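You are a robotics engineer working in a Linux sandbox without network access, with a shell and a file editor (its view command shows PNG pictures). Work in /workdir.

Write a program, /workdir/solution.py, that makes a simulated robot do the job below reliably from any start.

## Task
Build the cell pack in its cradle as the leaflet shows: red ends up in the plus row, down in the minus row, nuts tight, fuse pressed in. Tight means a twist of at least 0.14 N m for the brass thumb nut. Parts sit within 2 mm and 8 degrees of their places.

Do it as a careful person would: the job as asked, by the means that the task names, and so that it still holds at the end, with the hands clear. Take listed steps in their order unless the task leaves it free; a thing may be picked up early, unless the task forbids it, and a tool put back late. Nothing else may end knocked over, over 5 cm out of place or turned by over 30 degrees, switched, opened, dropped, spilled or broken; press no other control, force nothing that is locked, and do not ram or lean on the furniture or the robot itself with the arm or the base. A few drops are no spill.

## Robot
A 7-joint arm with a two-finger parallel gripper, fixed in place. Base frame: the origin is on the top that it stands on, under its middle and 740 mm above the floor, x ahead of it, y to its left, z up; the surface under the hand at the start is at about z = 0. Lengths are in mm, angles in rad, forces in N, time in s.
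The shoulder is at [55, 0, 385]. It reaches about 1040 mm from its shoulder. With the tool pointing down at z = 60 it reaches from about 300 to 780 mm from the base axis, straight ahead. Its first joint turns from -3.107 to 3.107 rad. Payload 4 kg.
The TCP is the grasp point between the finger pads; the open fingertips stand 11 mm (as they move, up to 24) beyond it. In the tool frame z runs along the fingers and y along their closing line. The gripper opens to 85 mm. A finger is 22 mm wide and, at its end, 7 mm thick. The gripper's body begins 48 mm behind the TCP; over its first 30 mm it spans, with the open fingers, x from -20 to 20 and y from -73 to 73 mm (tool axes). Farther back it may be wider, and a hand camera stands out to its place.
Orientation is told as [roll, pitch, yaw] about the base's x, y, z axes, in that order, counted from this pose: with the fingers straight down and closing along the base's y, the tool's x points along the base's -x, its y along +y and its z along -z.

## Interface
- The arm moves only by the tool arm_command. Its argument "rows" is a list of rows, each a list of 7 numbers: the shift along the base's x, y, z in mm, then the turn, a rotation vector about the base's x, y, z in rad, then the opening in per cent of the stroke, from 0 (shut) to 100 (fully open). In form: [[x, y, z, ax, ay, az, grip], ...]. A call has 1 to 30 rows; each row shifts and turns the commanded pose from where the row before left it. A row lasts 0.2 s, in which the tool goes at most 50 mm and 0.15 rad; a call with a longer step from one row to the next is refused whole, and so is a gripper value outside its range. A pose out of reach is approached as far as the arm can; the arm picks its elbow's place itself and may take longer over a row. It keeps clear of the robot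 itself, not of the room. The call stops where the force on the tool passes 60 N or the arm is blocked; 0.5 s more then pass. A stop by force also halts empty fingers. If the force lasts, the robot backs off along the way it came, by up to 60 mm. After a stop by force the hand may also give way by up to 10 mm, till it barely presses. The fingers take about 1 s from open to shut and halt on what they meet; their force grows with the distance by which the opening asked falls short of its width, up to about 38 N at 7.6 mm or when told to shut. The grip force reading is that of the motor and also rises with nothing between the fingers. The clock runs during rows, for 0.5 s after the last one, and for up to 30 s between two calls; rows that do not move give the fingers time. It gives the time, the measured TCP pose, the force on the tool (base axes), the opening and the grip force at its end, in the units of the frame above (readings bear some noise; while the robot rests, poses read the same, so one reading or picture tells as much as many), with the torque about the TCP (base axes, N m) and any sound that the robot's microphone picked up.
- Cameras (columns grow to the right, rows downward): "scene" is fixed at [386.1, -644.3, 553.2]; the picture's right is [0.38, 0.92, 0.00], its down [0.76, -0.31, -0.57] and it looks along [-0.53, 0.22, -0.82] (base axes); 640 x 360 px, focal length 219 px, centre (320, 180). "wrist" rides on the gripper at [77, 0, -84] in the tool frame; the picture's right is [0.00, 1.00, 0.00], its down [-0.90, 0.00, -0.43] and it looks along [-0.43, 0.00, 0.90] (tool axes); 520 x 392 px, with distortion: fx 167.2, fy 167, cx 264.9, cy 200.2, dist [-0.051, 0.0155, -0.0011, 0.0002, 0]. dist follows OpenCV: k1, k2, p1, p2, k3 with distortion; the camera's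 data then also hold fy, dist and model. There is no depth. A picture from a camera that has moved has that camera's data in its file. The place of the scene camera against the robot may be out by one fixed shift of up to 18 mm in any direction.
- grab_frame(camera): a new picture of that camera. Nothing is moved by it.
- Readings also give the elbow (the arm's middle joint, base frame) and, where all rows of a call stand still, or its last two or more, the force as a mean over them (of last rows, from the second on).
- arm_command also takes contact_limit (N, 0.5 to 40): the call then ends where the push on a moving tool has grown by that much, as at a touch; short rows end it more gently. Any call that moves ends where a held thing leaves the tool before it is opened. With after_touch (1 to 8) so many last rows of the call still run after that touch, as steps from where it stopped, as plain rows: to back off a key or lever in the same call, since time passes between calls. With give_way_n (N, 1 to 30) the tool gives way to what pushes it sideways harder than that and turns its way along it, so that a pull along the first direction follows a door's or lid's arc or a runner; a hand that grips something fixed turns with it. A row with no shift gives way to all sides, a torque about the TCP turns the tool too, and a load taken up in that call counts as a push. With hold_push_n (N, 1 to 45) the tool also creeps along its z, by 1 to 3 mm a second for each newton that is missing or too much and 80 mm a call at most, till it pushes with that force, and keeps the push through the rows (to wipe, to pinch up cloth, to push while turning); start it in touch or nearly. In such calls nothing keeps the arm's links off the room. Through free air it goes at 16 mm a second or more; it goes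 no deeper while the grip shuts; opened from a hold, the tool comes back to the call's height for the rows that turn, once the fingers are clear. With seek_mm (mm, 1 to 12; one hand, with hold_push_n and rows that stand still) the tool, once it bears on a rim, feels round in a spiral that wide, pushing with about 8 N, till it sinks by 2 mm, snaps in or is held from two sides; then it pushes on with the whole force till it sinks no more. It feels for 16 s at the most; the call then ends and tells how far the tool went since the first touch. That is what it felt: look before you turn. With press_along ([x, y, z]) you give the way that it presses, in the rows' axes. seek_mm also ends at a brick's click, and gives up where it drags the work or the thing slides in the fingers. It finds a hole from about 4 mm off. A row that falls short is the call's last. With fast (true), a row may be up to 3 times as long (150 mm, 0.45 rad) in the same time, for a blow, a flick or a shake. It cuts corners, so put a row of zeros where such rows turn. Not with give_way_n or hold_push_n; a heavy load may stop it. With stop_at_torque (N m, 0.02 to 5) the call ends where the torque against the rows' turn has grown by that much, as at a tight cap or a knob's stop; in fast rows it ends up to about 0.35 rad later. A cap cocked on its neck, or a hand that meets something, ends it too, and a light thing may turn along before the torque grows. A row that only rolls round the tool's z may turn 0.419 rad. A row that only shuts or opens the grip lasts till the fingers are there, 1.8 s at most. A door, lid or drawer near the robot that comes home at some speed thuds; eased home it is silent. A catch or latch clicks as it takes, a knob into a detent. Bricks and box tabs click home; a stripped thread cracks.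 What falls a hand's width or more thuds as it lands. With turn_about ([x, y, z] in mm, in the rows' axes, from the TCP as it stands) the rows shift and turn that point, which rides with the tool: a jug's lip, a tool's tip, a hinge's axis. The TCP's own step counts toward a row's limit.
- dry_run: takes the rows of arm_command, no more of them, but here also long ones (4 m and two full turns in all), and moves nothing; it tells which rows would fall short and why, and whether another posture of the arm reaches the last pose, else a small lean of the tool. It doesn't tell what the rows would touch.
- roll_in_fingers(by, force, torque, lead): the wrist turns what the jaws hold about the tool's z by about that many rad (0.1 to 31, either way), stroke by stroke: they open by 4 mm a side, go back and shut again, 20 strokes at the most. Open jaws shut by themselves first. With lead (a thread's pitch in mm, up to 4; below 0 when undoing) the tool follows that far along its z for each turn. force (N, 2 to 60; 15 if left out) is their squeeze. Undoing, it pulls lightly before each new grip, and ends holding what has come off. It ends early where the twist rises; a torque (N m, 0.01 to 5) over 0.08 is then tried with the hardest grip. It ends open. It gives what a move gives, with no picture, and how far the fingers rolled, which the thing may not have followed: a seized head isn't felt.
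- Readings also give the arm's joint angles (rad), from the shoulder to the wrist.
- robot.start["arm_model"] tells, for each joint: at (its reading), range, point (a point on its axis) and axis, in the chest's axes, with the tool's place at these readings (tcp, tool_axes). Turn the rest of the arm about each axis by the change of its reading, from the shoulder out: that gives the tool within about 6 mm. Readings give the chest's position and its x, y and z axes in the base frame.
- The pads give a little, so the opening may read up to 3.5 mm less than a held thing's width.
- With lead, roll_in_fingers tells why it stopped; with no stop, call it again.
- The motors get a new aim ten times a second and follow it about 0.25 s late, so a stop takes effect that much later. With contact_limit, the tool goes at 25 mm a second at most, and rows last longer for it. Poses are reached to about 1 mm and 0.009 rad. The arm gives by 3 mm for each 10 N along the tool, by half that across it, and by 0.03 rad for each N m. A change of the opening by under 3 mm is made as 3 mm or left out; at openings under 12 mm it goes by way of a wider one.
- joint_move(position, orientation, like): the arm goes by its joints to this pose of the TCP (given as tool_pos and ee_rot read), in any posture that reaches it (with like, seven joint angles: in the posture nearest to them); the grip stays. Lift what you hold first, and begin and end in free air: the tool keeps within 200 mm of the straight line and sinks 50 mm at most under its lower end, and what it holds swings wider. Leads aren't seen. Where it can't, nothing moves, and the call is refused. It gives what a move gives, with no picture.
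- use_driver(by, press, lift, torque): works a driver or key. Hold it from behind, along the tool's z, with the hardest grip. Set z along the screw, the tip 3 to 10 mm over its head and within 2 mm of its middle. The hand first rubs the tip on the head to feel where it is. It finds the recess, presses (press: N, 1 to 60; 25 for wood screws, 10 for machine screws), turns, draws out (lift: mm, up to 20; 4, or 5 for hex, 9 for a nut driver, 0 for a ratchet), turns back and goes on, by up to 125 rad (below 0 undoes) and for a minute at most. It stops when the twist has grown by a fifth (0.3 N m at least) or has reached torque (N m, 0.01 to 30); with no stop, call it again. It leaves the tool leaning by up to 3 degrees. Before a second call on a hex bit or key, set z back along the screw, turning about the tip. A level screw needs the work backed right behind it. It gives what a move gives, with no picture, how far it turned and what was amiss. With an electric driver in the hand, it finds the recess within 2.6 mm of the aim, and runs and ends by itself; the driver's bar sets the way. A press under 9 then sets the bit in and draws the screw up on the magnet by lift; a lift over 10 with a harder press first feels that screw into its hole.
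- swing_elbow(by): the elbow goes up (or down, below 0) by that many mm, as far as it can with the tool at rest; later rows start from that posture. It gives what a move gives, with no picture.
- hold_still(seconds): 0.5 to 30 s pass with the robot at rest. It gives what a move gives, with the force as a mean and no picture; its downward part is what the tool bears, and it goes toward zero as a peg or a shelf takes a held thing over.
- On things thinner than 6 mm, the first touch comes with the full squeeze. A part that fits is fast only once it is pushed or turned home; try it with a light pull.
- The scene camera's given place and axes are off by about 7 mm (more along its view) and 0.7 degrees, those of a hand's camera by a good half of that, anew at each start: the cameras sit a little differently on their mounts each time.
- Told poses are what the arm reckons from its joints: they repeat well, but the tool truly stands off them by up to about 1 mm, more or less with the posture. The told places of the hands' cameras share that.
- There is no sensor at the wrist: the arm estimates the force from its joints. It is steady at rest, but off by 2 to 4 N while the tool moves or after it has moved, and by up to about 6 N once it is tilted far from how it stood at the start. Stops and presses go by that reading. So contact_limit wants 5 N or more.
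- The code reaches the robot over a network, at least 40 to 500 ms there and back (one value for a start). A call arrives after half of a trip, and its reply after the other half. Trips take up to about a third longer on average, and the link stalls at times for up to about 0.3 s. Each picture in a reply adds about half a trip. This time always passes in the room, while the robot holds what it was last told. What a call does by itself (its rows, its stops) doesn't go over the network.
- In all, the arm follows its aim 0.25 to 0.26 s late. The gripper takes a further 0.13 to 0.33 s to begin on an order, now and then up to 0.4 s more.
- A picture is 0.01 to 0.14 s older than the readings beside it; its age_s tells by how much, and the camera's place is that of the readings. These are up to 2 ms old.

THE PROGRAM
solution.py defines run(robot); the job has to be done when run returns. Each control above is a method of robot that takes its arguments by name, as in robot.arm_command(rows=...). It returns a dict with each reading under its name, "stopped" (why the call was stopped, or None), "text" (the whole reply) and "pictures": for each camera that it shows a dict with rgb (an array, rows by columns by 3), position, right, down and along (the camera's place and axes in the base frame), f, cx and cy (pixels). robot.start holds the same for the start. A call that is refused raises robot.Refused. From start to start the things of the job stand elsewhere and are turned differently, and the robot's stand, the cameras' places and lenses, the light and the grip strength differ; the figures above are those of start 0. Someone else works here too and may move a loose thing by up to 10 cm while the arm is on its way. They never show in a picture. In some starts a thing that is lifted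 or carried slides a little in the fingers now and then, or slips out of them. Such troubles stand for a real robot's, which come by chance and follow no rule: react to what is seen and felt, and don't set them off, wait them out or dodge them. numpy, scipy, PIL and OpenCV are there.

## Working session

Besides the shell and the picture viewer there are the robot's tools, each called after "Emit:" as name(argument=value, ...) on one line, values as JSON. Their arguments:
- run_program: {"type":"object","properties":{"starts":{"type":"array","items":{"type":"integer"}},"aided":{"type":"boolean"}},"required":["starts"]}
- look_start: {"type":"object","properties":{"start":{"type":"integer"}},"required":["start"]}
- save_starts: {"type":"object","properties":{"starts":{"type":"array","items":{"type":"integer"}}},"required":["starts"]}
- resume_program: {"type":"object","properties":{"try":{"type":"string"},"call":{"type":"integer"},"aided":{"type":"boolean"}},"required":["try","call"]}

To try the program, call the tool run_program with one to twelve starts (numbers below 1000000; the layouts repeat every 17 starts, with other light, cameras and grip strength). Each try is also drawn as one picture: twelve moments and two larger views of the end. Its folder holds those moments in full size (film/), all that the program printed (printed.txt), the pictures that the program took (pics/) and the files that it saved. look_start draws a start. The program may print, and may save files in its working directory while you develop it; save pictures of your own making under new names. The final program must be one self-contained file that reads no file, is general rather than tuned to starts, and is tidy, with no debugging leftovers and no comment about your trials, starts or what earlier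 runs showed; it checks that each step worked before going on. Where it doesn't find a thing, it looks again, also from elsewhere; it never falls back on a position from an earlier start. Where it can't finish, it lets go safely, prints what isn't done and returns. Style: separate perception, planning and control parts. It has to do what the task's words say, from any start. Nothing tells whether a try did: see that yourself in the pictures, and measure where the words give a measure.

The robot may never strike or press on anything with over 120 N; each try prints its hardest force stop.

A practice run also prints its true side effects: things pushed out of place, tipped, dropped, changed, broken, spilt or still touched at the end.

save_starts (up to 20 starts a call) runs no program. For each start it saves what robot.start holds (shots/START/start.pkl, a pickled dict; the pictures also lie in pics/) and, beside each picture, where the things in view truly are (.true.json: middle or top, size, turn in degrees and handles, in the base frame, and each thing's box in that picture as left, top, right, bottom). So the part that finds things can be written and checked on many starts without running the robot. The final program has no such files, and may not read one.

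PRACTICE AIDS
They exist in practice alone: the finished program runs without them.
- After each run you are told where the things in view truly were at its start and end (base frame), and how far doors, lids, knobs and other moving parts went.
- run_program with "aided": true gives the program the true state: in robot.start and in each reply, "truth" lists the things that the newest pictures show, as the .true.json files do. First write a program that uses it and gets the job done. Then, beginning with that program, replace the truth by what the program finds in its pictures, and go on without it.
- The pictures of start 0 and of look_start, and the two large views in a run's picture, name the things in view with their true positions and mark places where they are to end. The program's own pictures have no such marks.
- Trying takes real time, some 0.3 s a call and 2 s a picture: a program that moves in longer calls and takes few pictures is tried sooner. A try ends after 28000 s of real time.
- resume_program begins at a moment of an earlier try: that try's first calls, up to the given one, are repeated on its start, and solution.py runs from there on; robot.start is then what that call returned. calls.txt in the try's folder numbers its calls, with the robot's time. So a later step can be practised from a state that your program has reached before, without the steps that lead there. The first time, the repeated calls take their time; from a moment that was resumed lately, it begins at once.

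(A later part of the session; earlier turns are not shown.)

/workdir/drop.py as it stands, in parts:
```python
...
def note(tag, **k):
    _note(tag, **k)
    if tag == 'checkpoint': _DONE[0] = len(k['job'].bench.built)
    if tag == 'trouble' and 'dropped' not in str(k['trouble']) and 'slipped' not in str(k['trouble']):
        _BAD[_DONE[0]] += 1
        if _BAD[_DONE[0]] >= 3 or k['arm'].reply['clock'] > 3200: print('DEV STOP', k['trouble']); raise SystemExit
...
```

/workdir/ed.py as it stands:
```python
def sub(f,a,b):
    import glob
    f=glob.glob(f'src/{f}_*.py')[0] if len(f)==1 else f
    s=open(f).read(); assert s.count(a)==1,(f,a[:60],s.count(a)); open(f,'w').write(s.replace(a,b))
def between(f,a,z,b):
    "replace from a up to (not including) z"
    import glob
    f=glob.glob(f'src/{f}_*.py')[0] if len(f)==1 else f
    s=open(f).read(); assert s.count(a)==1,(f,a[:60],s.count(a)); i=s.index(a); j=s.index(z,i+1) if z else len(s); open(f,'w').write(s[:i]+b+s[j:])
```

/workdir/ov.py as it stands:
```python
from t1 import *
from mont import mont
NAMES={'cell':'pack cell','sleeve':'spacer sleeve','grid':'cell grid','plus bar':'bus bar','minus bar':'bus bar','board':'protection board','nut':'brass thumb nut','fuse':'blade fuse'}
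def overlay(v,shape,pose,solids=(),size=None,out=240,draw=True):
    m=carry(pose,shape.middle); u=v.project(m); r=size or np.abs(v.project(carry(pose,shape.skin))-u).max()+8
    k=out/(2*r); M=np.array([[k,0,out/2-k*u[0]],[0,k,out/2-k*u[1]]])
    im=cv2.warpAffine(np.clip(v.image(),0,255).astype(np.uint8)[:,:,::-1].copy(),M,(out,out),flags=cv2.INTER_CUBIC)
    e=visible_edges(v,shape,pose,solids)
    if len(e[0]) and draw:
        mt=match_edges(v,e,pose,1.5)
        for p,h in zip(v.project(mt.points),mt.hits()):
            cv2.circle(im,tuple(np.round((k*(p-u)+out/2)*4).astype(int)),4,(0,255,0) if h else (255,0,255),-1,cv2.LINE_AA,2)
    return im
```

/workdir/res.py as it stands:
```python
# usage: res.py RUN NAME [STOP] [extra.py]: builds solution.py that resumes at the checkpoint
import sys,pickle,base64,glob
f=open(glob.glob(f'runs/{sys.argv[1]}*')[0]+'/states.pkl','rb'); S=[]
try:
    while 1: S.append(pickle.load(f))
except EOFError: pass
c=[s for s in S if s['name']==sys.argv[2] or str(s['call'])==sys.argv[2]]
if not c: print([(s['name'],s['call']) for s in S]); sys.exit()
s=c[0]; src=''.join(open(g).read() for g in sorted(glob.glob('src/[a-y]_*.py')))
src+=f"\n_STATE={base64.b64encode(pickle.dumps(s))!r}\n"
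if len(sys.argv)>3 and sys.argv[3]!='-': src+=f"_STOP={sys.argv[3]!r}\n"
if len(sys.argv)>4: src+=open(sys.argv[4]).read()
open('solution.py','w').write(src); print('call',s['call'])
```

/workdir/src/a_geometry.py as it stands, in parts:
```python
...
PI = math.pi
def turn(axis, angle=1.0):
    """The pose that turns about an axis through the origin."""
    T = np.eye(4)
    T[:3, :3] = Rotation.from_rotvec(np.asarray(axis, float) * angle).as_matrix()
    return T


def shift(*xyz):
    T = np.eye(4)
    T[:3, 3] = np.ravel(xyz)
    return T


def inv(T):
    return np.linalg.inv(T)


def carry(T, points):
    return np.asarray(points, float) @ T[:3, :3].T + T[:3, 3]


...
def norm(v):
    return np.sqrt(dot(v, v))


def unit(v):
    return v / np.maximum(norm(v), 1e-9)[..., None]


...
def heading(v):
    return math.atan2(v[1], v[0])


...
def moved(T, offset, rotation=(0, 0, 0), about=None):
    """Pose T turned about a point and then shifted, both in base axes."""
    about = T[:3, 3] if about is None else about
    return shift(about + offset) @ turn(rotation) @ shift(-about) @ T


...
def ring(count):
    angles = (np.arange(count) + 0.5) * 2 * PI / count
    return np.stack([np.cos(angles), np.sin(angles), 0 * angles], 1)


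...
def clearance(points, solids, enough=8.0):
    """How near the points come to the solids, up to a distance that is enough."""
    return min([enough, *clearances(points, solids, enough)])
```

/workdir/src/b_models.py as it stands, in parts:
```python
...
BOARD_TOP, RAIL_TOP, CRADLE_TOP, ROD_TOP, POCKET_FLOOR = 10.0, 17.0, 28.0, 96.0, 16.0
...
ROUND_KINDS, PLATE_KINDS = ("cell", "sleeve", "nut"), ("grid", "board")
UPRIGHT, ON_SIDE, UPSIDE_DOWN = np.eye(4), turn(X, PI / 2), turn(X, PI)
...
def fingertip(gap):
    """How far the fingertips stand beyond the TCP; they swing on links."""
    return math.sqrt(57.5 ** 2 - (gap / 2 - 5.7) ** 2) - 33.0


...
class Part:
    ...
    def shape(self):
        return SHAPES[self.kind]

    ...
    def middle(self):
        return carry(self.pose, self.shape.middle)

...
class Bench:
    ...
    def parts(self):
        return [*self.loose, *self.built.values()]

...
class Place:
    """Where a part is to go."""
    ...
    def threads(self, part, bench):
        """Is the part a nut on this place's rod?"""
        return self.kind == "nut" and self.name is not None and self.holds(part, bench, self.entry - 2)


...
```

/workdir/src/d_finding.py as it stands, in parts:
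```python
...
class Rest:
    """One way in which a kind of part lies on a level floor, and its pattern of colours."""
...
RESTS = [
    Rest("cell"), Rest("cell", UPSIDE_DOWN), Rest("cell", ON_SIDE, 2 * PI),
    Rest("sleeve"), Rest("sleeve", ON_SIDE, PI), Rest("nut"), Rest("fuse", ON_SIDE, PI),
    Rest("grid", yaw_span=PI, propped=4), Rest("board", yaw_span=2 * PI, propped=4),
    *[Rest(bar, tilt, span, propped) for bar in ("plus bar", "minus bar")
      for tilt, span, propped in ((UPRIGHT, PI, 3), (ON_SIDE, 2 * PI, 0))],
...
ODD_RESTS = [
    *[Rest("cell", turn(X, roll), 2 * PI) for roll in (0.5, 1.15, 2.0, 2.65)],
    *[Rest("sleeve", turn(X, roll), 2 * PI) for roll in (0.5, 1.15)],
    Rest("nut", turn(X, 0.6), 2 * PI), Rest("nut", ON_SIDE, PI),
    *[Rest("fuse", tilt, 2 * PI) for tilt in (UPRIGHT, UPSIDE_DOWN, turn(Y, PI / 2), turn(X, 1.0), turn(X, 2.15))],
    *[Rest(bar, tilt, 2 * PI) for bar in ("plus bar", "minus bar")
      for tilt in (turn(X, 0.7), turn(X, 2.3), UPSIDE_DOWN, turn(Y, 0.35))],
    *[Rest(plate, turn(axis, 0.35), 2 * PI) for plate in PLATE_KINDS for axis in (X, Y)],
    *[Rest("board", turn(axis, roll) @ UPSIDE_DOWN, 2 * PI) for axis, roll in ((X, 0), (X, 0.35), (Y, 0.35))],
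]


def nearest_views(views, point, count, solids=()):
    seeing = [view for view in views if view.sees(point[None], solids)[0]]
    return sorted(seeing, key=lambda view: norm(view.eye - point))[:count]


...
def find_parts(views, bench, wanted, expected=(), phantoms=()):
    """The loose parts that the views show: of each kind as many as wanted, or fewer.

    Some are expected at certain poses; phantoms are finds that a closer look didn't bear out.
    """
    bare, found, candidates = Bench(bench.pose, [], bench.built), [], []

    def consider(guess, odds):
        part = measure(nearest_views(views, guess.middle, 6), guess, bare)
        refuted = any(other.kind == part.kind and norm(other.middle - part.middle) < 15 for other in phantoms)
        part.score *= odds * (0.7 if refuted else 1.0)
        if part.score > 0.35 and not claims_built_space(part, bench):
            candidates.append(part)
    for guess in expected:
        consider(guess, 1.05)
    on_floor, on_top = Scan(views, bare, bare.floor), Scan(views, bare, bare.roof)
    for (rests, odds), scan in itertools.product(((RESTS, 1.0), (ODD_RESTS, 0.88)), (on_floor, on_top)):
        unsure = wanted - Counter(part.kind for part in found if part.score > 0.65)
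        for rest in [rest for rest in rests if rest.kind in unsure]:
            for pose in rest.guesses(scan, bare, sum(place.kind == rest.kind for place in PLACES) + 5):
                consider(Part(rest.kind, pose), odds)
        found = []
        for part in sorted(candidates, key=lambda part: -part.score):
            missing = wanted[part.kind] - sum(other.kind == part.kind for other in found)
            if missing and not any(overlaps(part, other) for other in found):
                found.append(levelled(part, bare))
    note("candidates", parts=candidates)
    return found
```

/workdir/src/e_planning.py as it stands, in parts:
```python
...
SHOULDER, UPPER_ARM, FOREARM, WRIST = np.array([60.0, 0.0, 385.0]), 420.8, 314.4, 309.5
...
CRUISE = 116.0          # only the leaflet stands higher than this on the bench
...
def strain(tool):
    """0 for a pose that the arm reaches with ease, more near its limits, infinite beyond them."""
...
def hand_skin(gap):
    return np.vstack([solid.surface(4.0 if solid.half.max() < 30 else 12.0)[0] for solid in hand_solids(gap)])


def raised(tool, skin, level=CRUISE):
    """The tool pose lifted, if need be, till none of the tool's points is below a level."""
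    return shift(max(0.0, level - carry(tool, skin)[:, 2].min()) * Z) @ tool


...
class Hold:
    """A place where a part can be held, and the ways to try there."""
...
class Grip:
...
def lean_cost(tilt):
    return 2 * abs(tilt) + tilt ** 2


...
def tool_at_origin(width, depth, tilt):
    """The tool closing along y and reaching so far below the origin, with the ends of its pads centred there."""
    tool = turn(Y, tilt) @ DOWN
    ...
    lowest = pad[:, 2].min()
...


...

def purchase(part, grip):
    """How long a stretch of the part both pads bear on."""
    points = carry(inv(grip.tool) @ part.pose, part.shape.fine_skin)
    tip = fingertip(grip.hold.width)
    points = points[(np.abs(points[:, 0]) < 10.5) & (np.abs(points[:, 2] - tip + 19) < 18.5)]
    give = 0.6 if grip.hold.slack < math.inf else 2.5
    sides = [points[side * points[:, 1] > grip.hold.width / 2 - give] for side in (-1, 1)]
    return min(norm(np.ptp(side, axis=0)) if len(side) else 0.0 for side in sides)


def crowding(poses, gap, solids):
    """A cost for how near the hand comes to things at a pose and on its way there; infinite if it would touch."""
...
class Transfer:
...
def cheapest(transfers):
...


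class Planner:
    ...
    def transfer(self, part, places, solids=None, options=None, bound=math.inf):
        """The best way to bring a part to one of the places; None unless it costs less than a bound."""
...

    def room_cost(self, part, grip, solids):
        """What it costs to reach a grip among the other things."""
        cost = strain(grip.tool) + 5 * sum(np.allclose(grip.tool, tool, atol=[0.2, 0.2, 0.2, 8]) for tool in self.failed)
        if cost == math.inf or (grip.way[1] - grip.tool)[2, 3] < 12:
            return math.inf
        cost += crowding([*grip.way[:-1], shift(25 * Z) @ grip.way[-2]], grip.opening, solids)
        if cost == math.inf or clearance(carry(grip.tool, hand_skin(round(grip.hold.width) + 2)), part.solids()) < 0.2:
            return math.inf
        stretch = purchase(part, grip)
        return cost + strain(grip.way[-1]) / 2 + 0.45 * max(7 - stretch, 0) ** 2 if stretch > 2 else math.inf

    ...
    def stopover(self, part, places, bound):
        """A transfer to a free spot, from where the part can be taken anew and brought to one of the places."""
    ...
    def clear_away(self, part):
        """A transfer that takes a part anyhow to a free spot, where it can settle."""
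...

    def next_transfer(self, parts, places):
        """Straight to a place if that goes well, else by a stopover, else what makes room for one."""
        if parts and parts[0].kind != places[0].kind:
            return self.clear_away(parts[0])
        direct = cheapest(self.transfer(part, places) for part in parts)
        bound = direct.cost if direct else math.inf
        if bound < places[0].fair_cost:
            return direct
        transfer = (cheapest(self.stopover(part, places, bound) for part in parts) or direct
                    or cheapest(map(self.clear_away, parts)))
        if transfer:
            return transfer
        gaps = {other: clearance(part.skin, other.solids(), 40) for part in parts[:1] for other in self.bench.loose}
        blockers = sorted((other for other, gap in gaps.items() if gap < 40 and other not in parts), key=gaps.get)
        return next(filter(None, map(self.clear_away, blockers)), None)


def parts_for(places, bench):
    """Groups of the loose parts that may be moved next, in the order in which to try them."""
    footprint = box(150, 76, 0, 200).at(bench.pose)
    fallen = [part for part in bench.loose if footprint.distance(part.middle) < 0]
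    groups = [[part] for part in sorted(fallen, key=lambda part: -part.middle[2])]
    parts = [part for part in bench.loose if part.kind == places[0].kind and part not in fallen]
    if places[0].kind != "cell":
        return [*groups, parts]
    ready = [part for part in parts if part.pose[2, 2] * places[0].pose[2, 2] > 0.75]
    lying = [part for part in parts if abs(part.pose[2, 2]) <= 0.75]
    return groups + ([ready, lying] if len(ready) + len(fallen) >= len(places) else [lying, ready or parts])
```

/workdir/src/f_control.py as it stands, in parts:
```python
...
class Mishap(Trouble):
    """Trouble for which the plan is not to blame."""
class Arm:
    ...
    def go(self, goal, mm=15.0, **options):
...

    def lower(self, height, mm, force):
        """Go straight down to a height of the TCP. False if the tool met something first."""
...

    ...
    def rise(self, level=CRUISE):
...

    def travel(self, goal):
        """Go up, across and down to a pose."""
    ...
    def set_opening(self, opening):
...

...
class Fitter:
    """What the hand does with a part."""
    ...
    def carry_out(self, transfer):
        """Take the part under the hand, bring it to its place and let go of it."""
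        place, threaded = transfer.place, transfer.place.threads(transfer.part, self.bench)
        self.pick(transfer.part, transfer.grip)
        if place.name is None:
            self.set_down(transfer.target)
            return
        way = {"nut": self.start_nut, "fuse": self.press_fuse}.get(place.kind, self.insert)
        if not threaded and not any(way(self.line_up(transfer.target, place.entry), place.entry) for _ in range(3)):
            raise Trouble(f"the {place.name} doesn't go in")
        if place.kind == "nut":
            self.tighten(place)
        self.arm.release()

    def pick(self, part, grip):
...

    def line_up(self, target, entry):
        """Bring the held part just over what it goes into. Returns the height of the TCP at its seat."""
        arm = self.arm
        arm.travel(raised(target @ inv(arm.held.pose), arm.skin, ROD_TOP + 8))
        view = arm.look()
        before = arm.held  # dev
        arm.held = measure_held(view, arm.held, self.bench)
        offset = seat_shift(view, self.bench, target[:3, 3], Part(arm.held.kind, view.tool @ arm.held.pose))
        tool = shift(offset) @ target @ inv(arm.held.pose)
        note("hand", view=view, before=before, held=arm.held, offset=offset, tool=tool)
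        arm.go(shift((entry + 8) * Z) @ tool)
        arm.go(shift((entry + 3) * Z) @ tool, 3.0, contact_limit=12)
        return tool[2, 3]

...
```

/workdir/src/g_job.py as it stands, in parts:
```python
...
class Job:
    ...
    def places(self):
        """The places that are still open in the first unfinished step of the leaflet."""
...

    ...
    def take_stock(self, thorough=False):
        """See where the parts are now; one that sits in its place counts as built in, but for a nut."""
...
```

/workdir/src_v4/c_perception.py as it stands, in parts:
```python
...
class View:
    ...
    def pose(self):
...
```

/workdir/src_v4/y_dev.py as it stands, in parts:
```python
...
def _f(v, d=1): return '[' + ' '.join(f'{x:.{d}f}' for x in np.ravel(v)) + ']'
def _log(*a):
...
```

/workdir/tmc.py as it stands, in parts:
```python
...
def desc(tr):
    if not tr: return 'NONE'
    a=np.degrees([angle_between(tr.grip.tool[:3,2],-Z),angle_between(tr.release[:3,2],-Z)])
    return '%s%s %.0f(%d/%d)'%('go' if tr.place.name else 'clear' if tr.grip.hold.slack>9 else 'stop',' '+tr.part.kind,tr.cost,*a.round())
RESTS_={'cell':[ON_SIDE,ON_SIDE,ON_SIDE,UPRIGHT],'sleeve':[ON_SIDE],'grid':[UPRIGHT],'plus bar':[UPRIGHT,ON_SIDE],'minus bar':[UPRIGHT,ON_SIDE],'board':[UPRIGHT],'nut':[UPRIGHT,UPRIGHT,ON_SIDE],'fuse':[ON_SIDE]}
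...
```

```bash
cd /workdir; cat > p.py <<'EOF'
from ed import *
sub('e','''    def next_transfer(self, parts, places):
        """Straight to a place if that goes well, else by a stopover, else what makes room for one."""
        if parts and parts[0].kind != places[0].kind:
            return self.clear_away(parts[0])
''','''    def drag(self, part):
        """A transfer without a grip: the shut fingertips bear on a part and draw it into the open."""
        solids, options = self.bench.solids(without=part), []
        things, skin = [solid for solid in solids if solid.top > BOARD_TOP + 1], part.skin + 1.5 * Z
        for way, length in itertools.product(ring(16), (25, 50)):
            rooms = [clearance(skin + share * length * way, things, 30) for share in (0, 0.25, 0.5, 0.75, 1)]
            if min(rooms) > min(rooms[0], 0) - 1:
                cost = (30 - rooms[-1]) / 5 + abs(norm((part.middle + length * way - SHOULDER)[:2]) - 430) / 40
                options.append((cost, length * way))
        place, transfers = Place(None, part.kind, part.pose), []
        for cost, offset in sorted(options, key=lambda option: option[0])[:6]:
            for grip in touches(part, unit(offset)):
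                way = [*grip.way[:2], shift(offset / 2) @ grip.tool, shift(offset) @ grip.tool]
                total = cost + grip.cost + self.pose_cost(grip.tool) + strain(way[-1]) + crowding(way, 0, solids)
                transfers += [Transfer(part, grip, place, shift(offset) @ part.pose, total)] * (total < math.inf)
        return cheapest(transfers)

    def make_room(self, parts):
        """A transfer that brings one of the parts into the open, or else takes a neighbour away."""
        gaps = {other: clearance(part.skin, other.solids(), 25) for part in parts[:1] for other in self.bench.loose}
        blockers = sorted((other for other, gap in gaps.items() if gap < 25 and other not in parts), key=gaps.get)
        return next(filter(None, itertools.chain(map(self.clear_away, parts + blockers), map(self.drag, parts))), None)

    def next_transfer(self, parts, places):
        """Straight to a place if that goes well, else by a stopover, else what makes room for one."""
        if any(part.kind != places[0].kind for part in parts):
            return self.make_room(parts)
''')
between('e','''        transfer = (cheapest(self.stopover(''','''def parts_for''','''        return cheapest(self.stopover(part, places, bound) for part in parts) or direct or self.make_room(parts)


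''')
sub('e','''    def room_cost(self, part, grip, solids):
        """What it costs to reach a grip among the other things."""
        cost = strain(grip.tool) + 5 * sum(np.allclose(grip.tool, tool, atol=[0.2, 0.2, 0.2, 8]) for tool in self.failed)
''','''    def pose_cost(self, tool):
        return strain(tool) + 5 * sum(np.allclose(tool, other, atol=[0.2, 0.2, 0.2, 8]) for other in self.failed)

    def room_cost(self, part, grip, solids):
        """What it costs to reach a grip among the other things."""
        cost = self.pose_cost(grip.tool)
''')
sub('e','''def purchase(part, grip):''','''def touches(part, way):
    """Ways in which the shut fingertips can bear on a part from above, leaning in a direction."""
    skin, tips = hand_skin(0), hand_skin(0)[hand_skin(0)[:, 2] > fingertip(0) - 0.1]
    spans = np.ptp(part.shape.skin, axis=0)
    offsets = [0 * Z] + [share * span * axis for span, axis in zip(spans, part.pose[:3, :3].T)
                         for share in (-0.3, 0.3) if span > 40]
    for offset, tilt, side in itertools.product(offsets, (0, 0.35, 0.7), (1, -1)):
        frame = shift(part.middle + offset) @ turn(Z, heading(side * way))
        tool = shift(60 * Z) @ frame @ tool_at_origin(0, 0, side * tilt)
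        for _ in range(6):
            tool = shift(-clearance(carry(tool, tips), part.solids(), 60) * Z) @ tool
        if -1 < clearance(carry(tool, skin), part.solids()) and clearance(carry(tool, tips), part.solids()) < 1:
            yield Grip(Hold(frame, 0, ()), tool, 0, lean_cost(tilt) + norm(offset) / 30)


def purchase(part, grip):''')
sub('f','''        self.pick(transfer.part, transfer.grip)
        if place.name is None:''','''        if not transfer.grip.opening:
            self.drag(transfer.grip.tool, transfer.release)
            return
        self.pick(transfer.part, transfer.grip)
        if place.name is None:''')
sub('f','''    def line_up(self''','''    def drag(self, start, end):
        """Bear lightly on what lies under the fingertips at one pose, and draw it along to another."""
        arm = self.arm
        arm.go(shift(10 * Z) @ start, 6.0, contact_limit=6)
        if not arm.stopped:
            arm.lower(start[2, 3] - 8, 2.0, 6)
        note("dragtouch", arm=arm, goal=start)
        arm.go(end @ inv(start) @ arm.aim, 3.0, hold_push_n=8, press_along=[0, 0, -1])
        note("dragged", arm=arm, goal=end)
        arm.rise()

    def line_up(self''')
sub('g','''        if place.name is None:
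            bench.loose.append(part if transfer.outcome is None else Part(part.kind, transfer.outcome))
''','''        if transfer.outcome is not None:
            bench.loose.append(Part(part.kind, transfer.outcome))
        elif place.name is None:
            self.planner.failed.append(transfer.grip.tool)      # should it not have helped, another way comes next
            self.take_stock()
''')
between('d','''    *[Rest(plate, turn(axis, 0.35)''','''def nearest_views''','''    *[Rest(plate, turn(axis, 0.35), 2 * PI) for plate in PLATE_KINDS for axis in (X, Y)],
    *[Rest("board", turn(axis, roll) @ UPSIDE_DOWN, 2 * PI) for axis, roll in ((X, 0), (X, 0.35), (Y, 0.35))],
]
# How a plate may lean on the pack.
STEEP_RESTS = [Rest(plate, turn(axis, roll) @ side, 2 * PI) for axis in (X, Y) for roll in (0.65, 0.95, 1.25)
               for plate, side in (("grid", UPRIGHT), ("board", UPRIGHT), ("board", UPSIDE_DOWN))]


''')
sub('d','''    for (rests, odds), scan in itertools.product(((RESTS, 1.0), (ODD_RESTS, 0.88)), (on_floor, on_top)):
''','''    for rests, scan, odds in ((RESTS, on_floor, 1.0), (RESTS, on_top, 1.0), (ODD_RESTS, on_floor, 0.88),
                              (ODD_RESTS, on_top, 0.88), (STEEP_RESTS, on_floor, 0.88)):
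''')
sub('tmc.py',"'go' if tr.place.name else","'go' if tr.place.name else 'drag %s'%(tr.target-tr.part.pose)[:2,3].round() if not tr.grip.opening else")
EOF
python p.py; S1=$(grep NONE v/l1.txt | cut -d' ' -f1); S2=$(grep NONE v/l2.txt | cut -d' ' -f1); (timeout 200 python tlean.py 0 0 $S1 15 300 > v/l3.txt 2>&1 &); timeout 200 python tlean.py 0 0 $S2 | sed 's/  */ /g'; sed 's/  */ /g' v/l3.txt
```

```text
Traceback (most recent call last):
  File "/workdir/tlean.py", line 29, in <module>
    b,p,places,s=case2(seed); t=time.time(); tr=Planner(b).next_transfer([p],places); Rb=b.pose[:3,:3].T
                                                ~~~~~~~~~~~~~~~~~~~~~~~~^^^^^^^^^^^^
  File "src/e_planning.py", line 517, in next_transfer
    return cheapest(self.stopover(part, places, bound) for part in parts) or direct or self.make_room(parts)
                                                                                       ~~~~~~~~~~~~~~^^^^^^^
  File "src/e_planning.py", line 507, in make_room
    return next(filter(None, itertools.chain(map(self.clear_away, parts + blockers), map(self.drag, parts))), None)
  File "src/e_planning.py", line 500, in drag
    transfers += [Transfer(part, grip, place, shift(offset) @ part.pose, total)] * (total < math.inf)
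                 ~~~~~~~~~~~~~~~~~~~~~~~~~~~~~~~~~~~~~~~~~~~~~~~~~~~~~~~~~~~~~~~~^~~~~~~~~~~~~~~~~~~~
TypeError: can't multiply sequence by non-int of type 'numpy.bool'
```

```bash
cd /workdir; python - <<'EOF'
from ed import *
sub('e','''                transfers += [Transfer(part, grip, place, shift(offset) @ part.pose, total)] * (total < math.inf)
''','''                if total < math.inf:
                    transfers.append(Transfer(part, grip, place, shift(offset) @ part.pose, total))
''')
EOF
pkill -f tlean; S1=$(grep NONE v/l1.txt | cut -d' ' -f1); S2=$(grep NONE v/l2.txt | cut -d' ' -f1); (timeout 200 python tlean.py 0 0 $S1 15 300 > v/l3.txt 2>&1 &); timeout 200 python tlean.py 0 0 $S2 | sed 's/  */ /g'; sed 's/  */ /g' v/l3.txt
```

```text
203 5 board [-83. -40. 39.] ax [ 1. -0.2 -0.1] z [ 0.1 0.8 -0.6] drag [ 10. -49.] board 4(0/0) 5s
211 2 grid [ 36. -51. 37.] ax [ 1. -0.1 0. ] z [-0.1 -0.8 0.5] drag [-10. -49.] grid 0(0/0) 5s
231 3 plus bar [ 17. -36. 32.] ax [1. 0. 0.] z [-0. 0.1 1. ] NONE 8s
245 16 grid [-77. -58. 38.] ax [-1. -0.3 -0. ] z [ 0.3 -0.8 0.5] drag [ 28. -42.] grid 2(0/0) 6s
248 8 board [-91. 40. 27.] ax [-1. -0.2 0. ] z [ 0.2 -0.7 -0.7] drag [21. 14.] board 3(0/0) 5s
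254 4 grid [78. 38. 32.] ax [ 1. -0.1 0. ] z [-0.1 -0.7 -0.7] drag [-14. 21.] grid 5(0/0) 6s
280 6 fuse [46. 40. 19.] ax [ 0.6 -0.2 -0.7] z [ 0.1 -0.9 0.4] drag [-28. 42.] fuse 7(40/40) 2s
281 8 grid [ 70. -67. 46.] ax [-0.7 0.5 0.4] z [ 0.2 0.7 -0.7] drag [-28. -42.] grid 0(0/0) 6s
286 5 grid [-67. -71. 39.] ax [0.8 0.5 0.1] z [ 0.4 -0.7 0.5] drag [ 28. -42.] grid 3(0/0) 4s
293 1 board [-40. -40. 50.] ax [-1. -0. -0.2] z [-0.1 0.9 0.5] drag [-42. -28.] board 2(0/0) 5s
296 1 board [-45. -55. 36.] ax [-0.9 0.5 0. ] z [0.4 0.8 0.5] drag [-49. -10.] board 2(0/0) 7s
299 13 board [-88. -49. 45.] ax [-1. 0.1 0.2] z [0.1 0.8 0.6] drag [ 10. -49.] board 5(0/0) 6s
301 4 grid [-30. 64. 35.] ax [ 0.9 -0.3 0. ] z [0.3 0.7 0.6] drag [-21. 14.] grid 6(0/0) 6s
19 10 grid [-45. -66. 46.] ax [ 0.4 -0.9 -0.2] z [-0.7 -0.5 0.5] drag [ 10. -49.] grid 3(0/0) 8s
21 5 board [ 42. -62. 33.] ax [-1. 0.2 0. ] z [-0.1 -0.7 0.7] drag [ 28. -42.] board 1(0/0) 5s
22 13 grid [-82. 23. 45.] ax [ 0.8 0.5 -0.1] z [-0.3 0.7 0.7] drag [14. 21.] grid 5(0/0) 5s
26 14 grid [ 27. -50. 34.] ax [-1. -0.2 0. ] z [ 0.1 -0.7 0.7] drag [-28. -42.] grid 4(0/0) 5s
47 1 board [ -7. -59. 34.] ax [-1. 0.2 0. ] z [0.1 0.7 0.7] drag [-42. -28.] board 1(0/0) 5s
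61 7 grid [34. 31. 70.] ax [ 0.8 0.3 -0.6] z [-0. -0.9 -0.4] drag [-42. 28.] grid 3(0/0) 6s
67 13 grid [ 27. -49. 34.] ax [-1. -0.1 0. ] z [ 0.1 -0.7 0.7] drag [ 10. -49.] grid 0(0/0) 6s
15 15 board [56. 52. 34.] ax [-1. 0.1 0. ] z [-0.1 -0.8 0.6] stop nut 3(16/16) 6s
300 0 board [-9. 61. 31.] ax [0.9 0.3 0. ] z [ 0.3 -0.8 -0.6] stop nut 3(16/16) 7s
```

```bash
cd /workdir; python - <<'EOF'
from ed import *
sub('e','''    offsets = [0 * Z] + [share * span * axis for span, axis in zip(spans, part.pose[:3, :3].T)
                         for share in (-0.3, 0.3) if span > 40]
''','''    offsets = [0 * Z, 8 * way] + [share * span * axis for span, axis in zip(spans, part.pose[:3, :3].T)
                                  for share in (-0.3, 0.3) if span > 40]
''')
EOF
timeout 100 python tlean.py 0 0 231; cat > drop2.py <<'EOF'

# ---- dev only: let parts fall at chosen offsets from their seats ----
_CASES = globals().get('_CASES') or {'board': [(0, -38, 0), (0, 40, 0.1), (78, 0, 0.2), (-30, -32, -0.4)], 'nut': [(30, 12, 0), (6, 22, 0)], 'fuse': [(14, 6, 0), (-30, 22, 0), (0, -30, 0)]}
Job.PATIENCE = 40
_note = note; _BAD = [0, 0]
def note(tag, **k):
    _note(tag, **k)
    if tag == 'plan': _BAD[1] += 1
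    if tag == 'trouble' and 'dropped' not in str(k['trouble']): _BAD[0] += 1
    if tag in ('plan', 'trouble') and (_BAD[0] >= 3 or _BAD[1] > 7): print('DEV STOP', k.get('trouble')); raise SystemExit
_co = Fitter.carry_out
def _carry_out(self, transfer):
    k = transfer.part.kind; arm = self.arm
    if transfer.place.name is not None: _BAD[:] = 0, 0
    if transfer.place.name is None or not _CASES.get(k) or transfer.place.threads(transfer.part, self.bench): return _co(self, transfer)
    x, y, yaw = _CASES[k].pop(0)
    self.pick(transfer.part, transfer.grip)
    target = moved(transfer.target, self.bench.pose[:3, :3] @ (x, y, 0), yaw * Z)
    arm.travel(raised(target @ inv(arm.held.pose), arm.skin, CRUISE))
    arm.held = None; arm.set_opening(arm.gap + 12); _log('DROP', k, x, y, yaw)
    raise Mishap(f'dropped {k}')
Fitter.carry_out = _carry_out
_ts = Job.take_stock
def _take(self, thorough=False):
    _ts(self, thorough); b = self.bench
    _log('STOCK', len(b.built), ' '.join('%s%s z%s %d' % (p.kind, _f(carry(inv(b.pose), p.middle), 0), _f(b.pose[:3, :3].T @ p.pose[:3, 2], 2), p.score * 100) for p in b.loose if p.kind != 'cell' or abs(p.middle[2] - 42.5) > 2 or p.score < .7))
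Job.take_stock = _take
EOF
python res.py 025_start12 board - drop2.py; python -c "import solution"
```

```text
231 3 plus bar [ 17. -36.  32.] ax [1. 0. 0.] z [-0.   0.1  1. ] NONE 8s
call 463
```

```bash
cd /workdir; ls; wc -l src/*.py; tail -30 solution.py
```

```text
build.sh
crop.py
dev.sh
drop.py
drop2.py
ds.py
dv.py
ed.py
exp1.py
lib0.py
m1.py
m2.py
meas.py
mont.py
ov.py
p.py
p1.py
p2.py
par.pkl
par2.pkl
pics
res.py
runs
rv.py
s1.py
s2.py
s3.py
s4.py
s5.py
s6.py
shots
solution.py
src
src_v1
src_v2
src_v3
src_v4
start0
t1.py
t10.py
t11.py
t12.py
t13.py
t14.py
t15.py
t16.py
t17.py
t18.py
t19.py
t2.py
t3.py
t4.py
t5.py
t6.py
t7.py
t8.py
t9.py
tdbg.py
tf.py
tfu.py
tfu2.py
tlean.py
tmc.py
todd.py
tplan.py
v
x1.py
x2.py
x3.py
x4.py
   199 src/a_geometry.py
   384 src/b_models.py
   304 src/c_perception.py
   255 src/d_finding.py
   531 src/e_planning.py
   407 src/f_control.py
   107 src/g_job.py
   101 src/y_dev.py
  2288 total
    except SystemExit: pass

_STATE=b'gASVEA4AAAAAAAB9lCiMBHBvc2WUjBZudW1weS5fY29yZS5tdWx0aWFycmF5lIwMX3JlY29uc3RydWN0lJOUjAVudW1weZSMB25kYXJyYXmUk5RLAIWUQwFilIeUUpQoSwFLBEsEhpRoBYwFZHR5cGWUk5SMAmY4lImIh5RSlChLA4wBPJROTk5K/////0r/////SwB0lGKJQ4BEiB3+///vP3JS4vwT9xW/AAAAAAAAAACxaoIuJrp3QJdR4vwT9xU/Qogd/v//7z8AAAAAAAAAAFn5bzsA7W9AAAAAAAAAAAAAAAAAAAAAAP7//////+8/AAAAAAAAAAAAAAAAAAAAAAAAAAAAAAAAAAAAAAAAAAAAAAAAAADwP5R0lGKMBWxvb3NllF2UKIwFYm9hcmSUaARoB0sAhZRoCYeUUpQoSwFLBEsEhpRoEYlDgE3u7fJ54u8/ZpOYvPS2tT98M0AZx5g6vTateQwnVoFAaZOYvPS2tb9O7u3yeeLvP8eb/mZPN3K9HBTXXLIOeEA42lgVNnj8PBunWeOZSnI9/v//////7z/OOInUQw0xQAAAAAAAAAAAAAAAAAAAAAAAAAAAAAAAAAAAAAAAAPA/lHSUYkc/7R4WUQeLA4eUjARmdXNllGgEaAdLAIWUaAmHlFKUKEsBSwRLBIaUaBGJQ4CBCDhJBwrUv1jgXpNyMv084xf0LhNk7j/VIZYYaRB9QOQX9C4TZO4/wSnHPxnC0jyBCDhJBwrUP4CNjPgvQ3JADlUAQfh30jz////////vP/fH0brICf28fDMzMzMzKUAAAAAAAAAAAAAAAAAAAAAAAAAAAAAAAAAAAAAAAADwP5R0lGJHP+yIbyGV6sCHlIwDbnV0lGgEaAdLAIWUaAmHlFKUKEsBSwRLBIaUaBGJQ4DGLHicff/vP/xeg4dU1oY/TH+NQLak77wNtM0Q7vuBQPpeg4dU1oa/yCx4nH3/7z/f3MyzRZUIvSAkAftlDnRAoK8AIgCb7jw+ZH6roasIPf7//////+8/QAAAAAAAJEAAAAAAAAAAAAAAAAAAAAAAAAAAAAAAAAAAAAAAAADwP5R0lGJHP+t7SmoHARqHlGgoaARoB0sAhZRoCYeUUpQoSwFLBEsEhpRoEYlDgCYCey1c/+8/ItqsbB6Zib9BDNx1iBjxvCKa4x3+e4BAJNqsbB6ZiT8lAnstXP/vP3a0SkmaLhy9yaMKSWPQckCpyQ9go4LyPH2RQPRlIRw9AAAAAAAA8D+OAAAAAAAkQAAAAAAAAAAAAAAAAAAAAAAAAAAAAAAAAAAAAAAAAPA/lHSUYkc/62EOBLMiWoeUZYwFYnVpbHSUfZQojAtwbHVzIGNlbGwgM5SMBGNlbGyUaARoB0sAhZRoCYeUUpQoSwFLBEsEhpRo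EYlDgIhhV8AK6e4/UzP6SCqP0D8AAAAAAAAAAMZDYFQrcnhAUjP6SCqP0L+HYVfACunuPwAAAAAAAAAAPm1XIAgNbkAAAAAAAAAAAAAAAAAAAAAA/v//////7z/8//////8vQAAAAAAAAAAAAAAAAAAAAAAAAAAAAAAAAAAAAAAAAPA/lHSUYoaUjAtwbHVzIGNlbGwgMZRoOmgEaAdLAIWUaAmHlFKUKEsBSwRLBIaUaBGJQ4CIYVfACunuP1Mz+kgqj9A/AAAAAAAAAACHnItUK5J1QFIz+kgqj9C/h2FXwArp7j8AAAAAAAAAALmxKo3oDG5AAAAAAAAAAAAAAAAAAAAAAP7//////+8//P//////L0AAAAAAAAAAAAAAAAAAAAAAAAAAAAAAAAAAAAAAAADwP5R0lGKGlIwLcGx1cyBjZWxsIDSUaDpoBGgHSwCFlGgJh5RSlChLAUsESwSGlGgRiUOA6GsGw9K26z/ov3Wiz/7fPwAAAAAAAAAAZZdKVCvieUDmv3Wiz/7fv+drBsPStus/AAAAAAAAAAABy+3pFw1uQAAAAAAAAAAAAAAAAAAAAAD+///////vP/z//////y9AAAAAAAAAAAAAAAAAAAAAAAAAAAAAAAAAAAAAAAAA8D+UdJRihpSMC3BsdXMgY2VsbCAylGg6aARoB0sAhZRoCYeUUpQoSwFLBEsEhpRoEYlDgJz0GKYaoeY/BjM7JCKg5j8AAAAAAAAAACbwdVQrAndABTM7JCKg5r+a9BimGqHmPwAAAAAAAAAAfA/BVvgMbkAAAAAAAAAAAAAAAAAAAAAA/v//////7z/8//////8vQAAAAAAAAAAAAAAAAAAAAAAAAAAAAAAAAAAAAAAAAPA/lHSUYoaUjAxtaW51cyBjZWxsIDGUaDpoBGgHSwCFlGgJh5RSlChLAUsESwSGlGgRiUOA6GsGw9K26z/sv3Wiz/7fvy8f/xydOsg7/T26CCGSdUDqv3Wiz/7fv+drBsPStuu/XUMKMiamobzYE3lGdOZwQAVcFDMmppE8pjjl+6mRnjz+///////vv///////P1RAAAAAAAAAAAAAAAAAAAAAAAAAAAAAAAAAAAAAAAAA8D+UdJRihpSMDG1pbnVzIGNlbGwgM5RoOmgEaAdLAIWUaAmHlFKUKEsBSwRLBIaUaBGJQ4DoawbD0rbrP+y/daLP/t+/Lx//HJ06yDs85Y4IIXJ4QOq/daLP/t+/52sGw9K2679dQwoyJqahvJtxDxCE5nBABVwUMyamkTymOOX7qZGePP7//////++///////8/VEAAAAAAAAAAAAAAAAAAAAAAAAAAAAAAAAAAAAAAAADwP5R0lGKGlIwMbWludXMgY2VsbCAylGg6aARoB0sAhZRoCYeUUpQoSwFLBEsEhpRoEYlDgE+o4iyYAOA/0oRmCiO2678vH/8cnTrIO5yRpAghAndA0IRmCiO2679OqOIsmADgv11DCjImpqG8ukJEK3zmcEChOOX7qZGePAhcFDMmppE8/v//////77///////z9UQAAAAAAAAAAAAAAAAAAAAAAAAAAAAAAAAAAAAAAAAPA/lHSUYoaUjAxtaW51cyBjZWxsIDSUaDpoBGgHSwCFlGgJh5RSlChLAUsESwSGlGgRiUOAnfQYphqh5j8EMzskIqDmvy8f/xydOsg72zh5CCHieUADMzskIqDmv5v0GKYaoea/XUMKMiamobx8oNr0i+ZwQNWOA76g9Zg81I4DvqD1mDz+///////vv///////P1RAAAAAAAAAAAAAAAAAAAAAAAAAAAAAAAAAAAAAAAAA8D+UdJRihpSMCHNsZWV2ZSAylIwGc2xlZXZllGgEaAdLAIWUaAmHlFKUKEsBSwRLBIaUaBGJQ4Cc9BimGqHmPwYzOyQioOY/AAAAAAAAAAAhw0suJlp7QAUzOyQioOa/mvQYphqh5j8AAAAAAAAAALMzRAso7W9AAAAAAAAAAAAAAAAAAAAAAP7//////+8//f//////O0AAAAAAAAAAAAAAAAAAAAAAAAAAAAAAAAAAAAAAAADwP5R0lGKGlIwIc2xlZXZlIDGUaHtoBGgHSwCFlGgJh5RSlChLAUsESwSGlGgRiUOAVajiLJgA4D/QhGYKI7brPwAAAAAAAAAAQRK5LiYadEDOhGYKI7brv1So4iyYAOA/AAAAAAAAAAD/vptr2OxvQAAAAAAAAAAAAAAAAAAAAAD+///////vP/3//////ztAAAAAAAAAAAAAAAAAAAAAAAAAAAAAAAAAAAAAAAAA8D+UdJRihpSMBGdyaWSUaItoBGgHSwCFlGgJh5RSlChLAUsESwSGlGgRiUOARIgd/v//7z9yUuL8E/cVvwAA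AAAAAAAAsWqCLia6d0CXUeL8E/cVP0KIHf7//+8/AAAAAAAAAABZ+W87AO1vQAAAAAAAAAAAAAAAAAAAAAD+///////vP////////1FAAAAAAAAAAAAAAAAAAAAAAAAAAAAAAAAAAAAAAAAA8D+UdJRihpSMCHBsdXMgYmFylGiTaARoB0sAhZRoCYeUUpQoSwFLBEsEhpRoEYlDgEaAzKn9/+8/XM4K9kh1WL8KMAy0qhU+PbdR6h9N0XdAUM4K9kh1WD9GgMyp/f/vP8sEaiX0WzK9JjqW/ekKbkCKcq+hVA4+vc+XlrJ4ZzI9AAAAAAAA8D8hUV0G4CNUQAAAAAAAAAAAAAAAAAAAAAAAAAAAAAAAAAAAAAAAAPA/lHSUYoaUjAltaW51cyBiYXKUaJtoBGgHSwCFlGgJh5RSlChLAUsESwSGlGgRiUOARIgd/v//7z9yUuL8E/cVvwAAAAAAAAAAbLuZCCG6d0CXUeL8E/cVP0KIHf7//+8/AAAAAAAAAAAq2qkdgOZwQAAAAAAAAAAAAAAAAAAAAAD+///////vP///////P1RAAAAAAAAAAAAAAAAAAAAAAAAAAAAAAAAAAAAAAAAA8D+UdJRihpR1jAVtb3VudJRoBGgHSwCFlGgJh5RSlChLAUsESwSGlGgRiUOAKRcDMVj/7z/OVVPK7HyHv1iuHsJ93XU/fffhjG9H1L99x4q9BXqHPxBGrgN1/+8/kay3R1p5UT9dATruGjEOQHMa9zry6XW/oqlveVV4UL9LIjXt4P/vPwoH/tsWlyHAAAAAAAAAAAAAAAAAAAAAAAAAAAAAAAAAAAAAAAAA8D+UdJRijAVnYWluc5RoBGgHSwCFlGgJh5RSlChLAUsDhZRoEYlDGG2cCJ3vv/E/GhevtRPo8T98sBBaiQjzP5R0lGKMB29wZW5pbmeUR0AxgAAAAAAAjARjYWxslE3PAYwEbmFtZZRoGIwGZmFpbGVklF2UdS4='

# ---- dev only: let parts fall at chosen offsets from their seats ----
_CASES = globals().get('_CASES') or {'board': [(0, -38, 0), (0, 40, 0.1), (78, 0, 0.2), (-30, -32, -0.4)], 'nut': [(30, 12, 0), (6, 22, 0)], 'fuse': [(14, 6, 0), (-30, 22, 0), (0, -30, 0)]}
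Job.PATIENCE = 40
_note = note; _BAD = [0, 0]
def note(tag, **k):
    _note(tag, **k)
    if tag == 'plan': _BAD[1] += 1
    if tag == 'trouble' and 'dropped' not in str(k['trouble']): _BAD[0] += 1
    if tag in ('plan', 'trouble') and (_BAD[0] >= 3 or _BAD[1] > 7): print('DEV STOP', k.get('trouble')); raise SystemExit
_co = Fitter.carry_out
def _carry_out(self, transfer):
    k = transfer.part.kind; arm = self.arm
    if transfer.place.name is not None: _BAD[:] = 0, 0
    if transfer.place.name is None or not _CASES.get(k) or transfer.place.threads(transfer.part, self.bench): return _co(self, transfer)
    x, y, yaw = _CASES[k].pop(0)
    self.pick(transfer.part, transfer.grip)
    target = moved(transfer.target, self.bench.pose[:3, :3] @ (x, y, 0), yaw * Z)
    arm.travel(raised(target @ inv(arm.held.pose), arm.skin, CRUISE))
    arm.held = None; arm.set_opening(arm.gap + 12); _log('DROP', k, x, y, yaw)
    raise Mishap(f'dropped {k}')
Fitter.carry_out = _carry_out
_ts = Job.take_stock
def _take(self, thorough=False):
    _ts(self, thorough); b = self.bench
    _log('STOCK', len(b.built), ' '.join('%s%s z%s %d' % (p.kind, _f(carry(inv(b.pose), p.middle), 0), _f(b.pose[:3, :3].T @ p.pose[:3, 2], 2), p.score * 100) for p in b.loose if p.kind != 'cell' or abs(p.middle[2] - 42.5) > 2 or p.score < .7))
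Job.take_stock = _take
```

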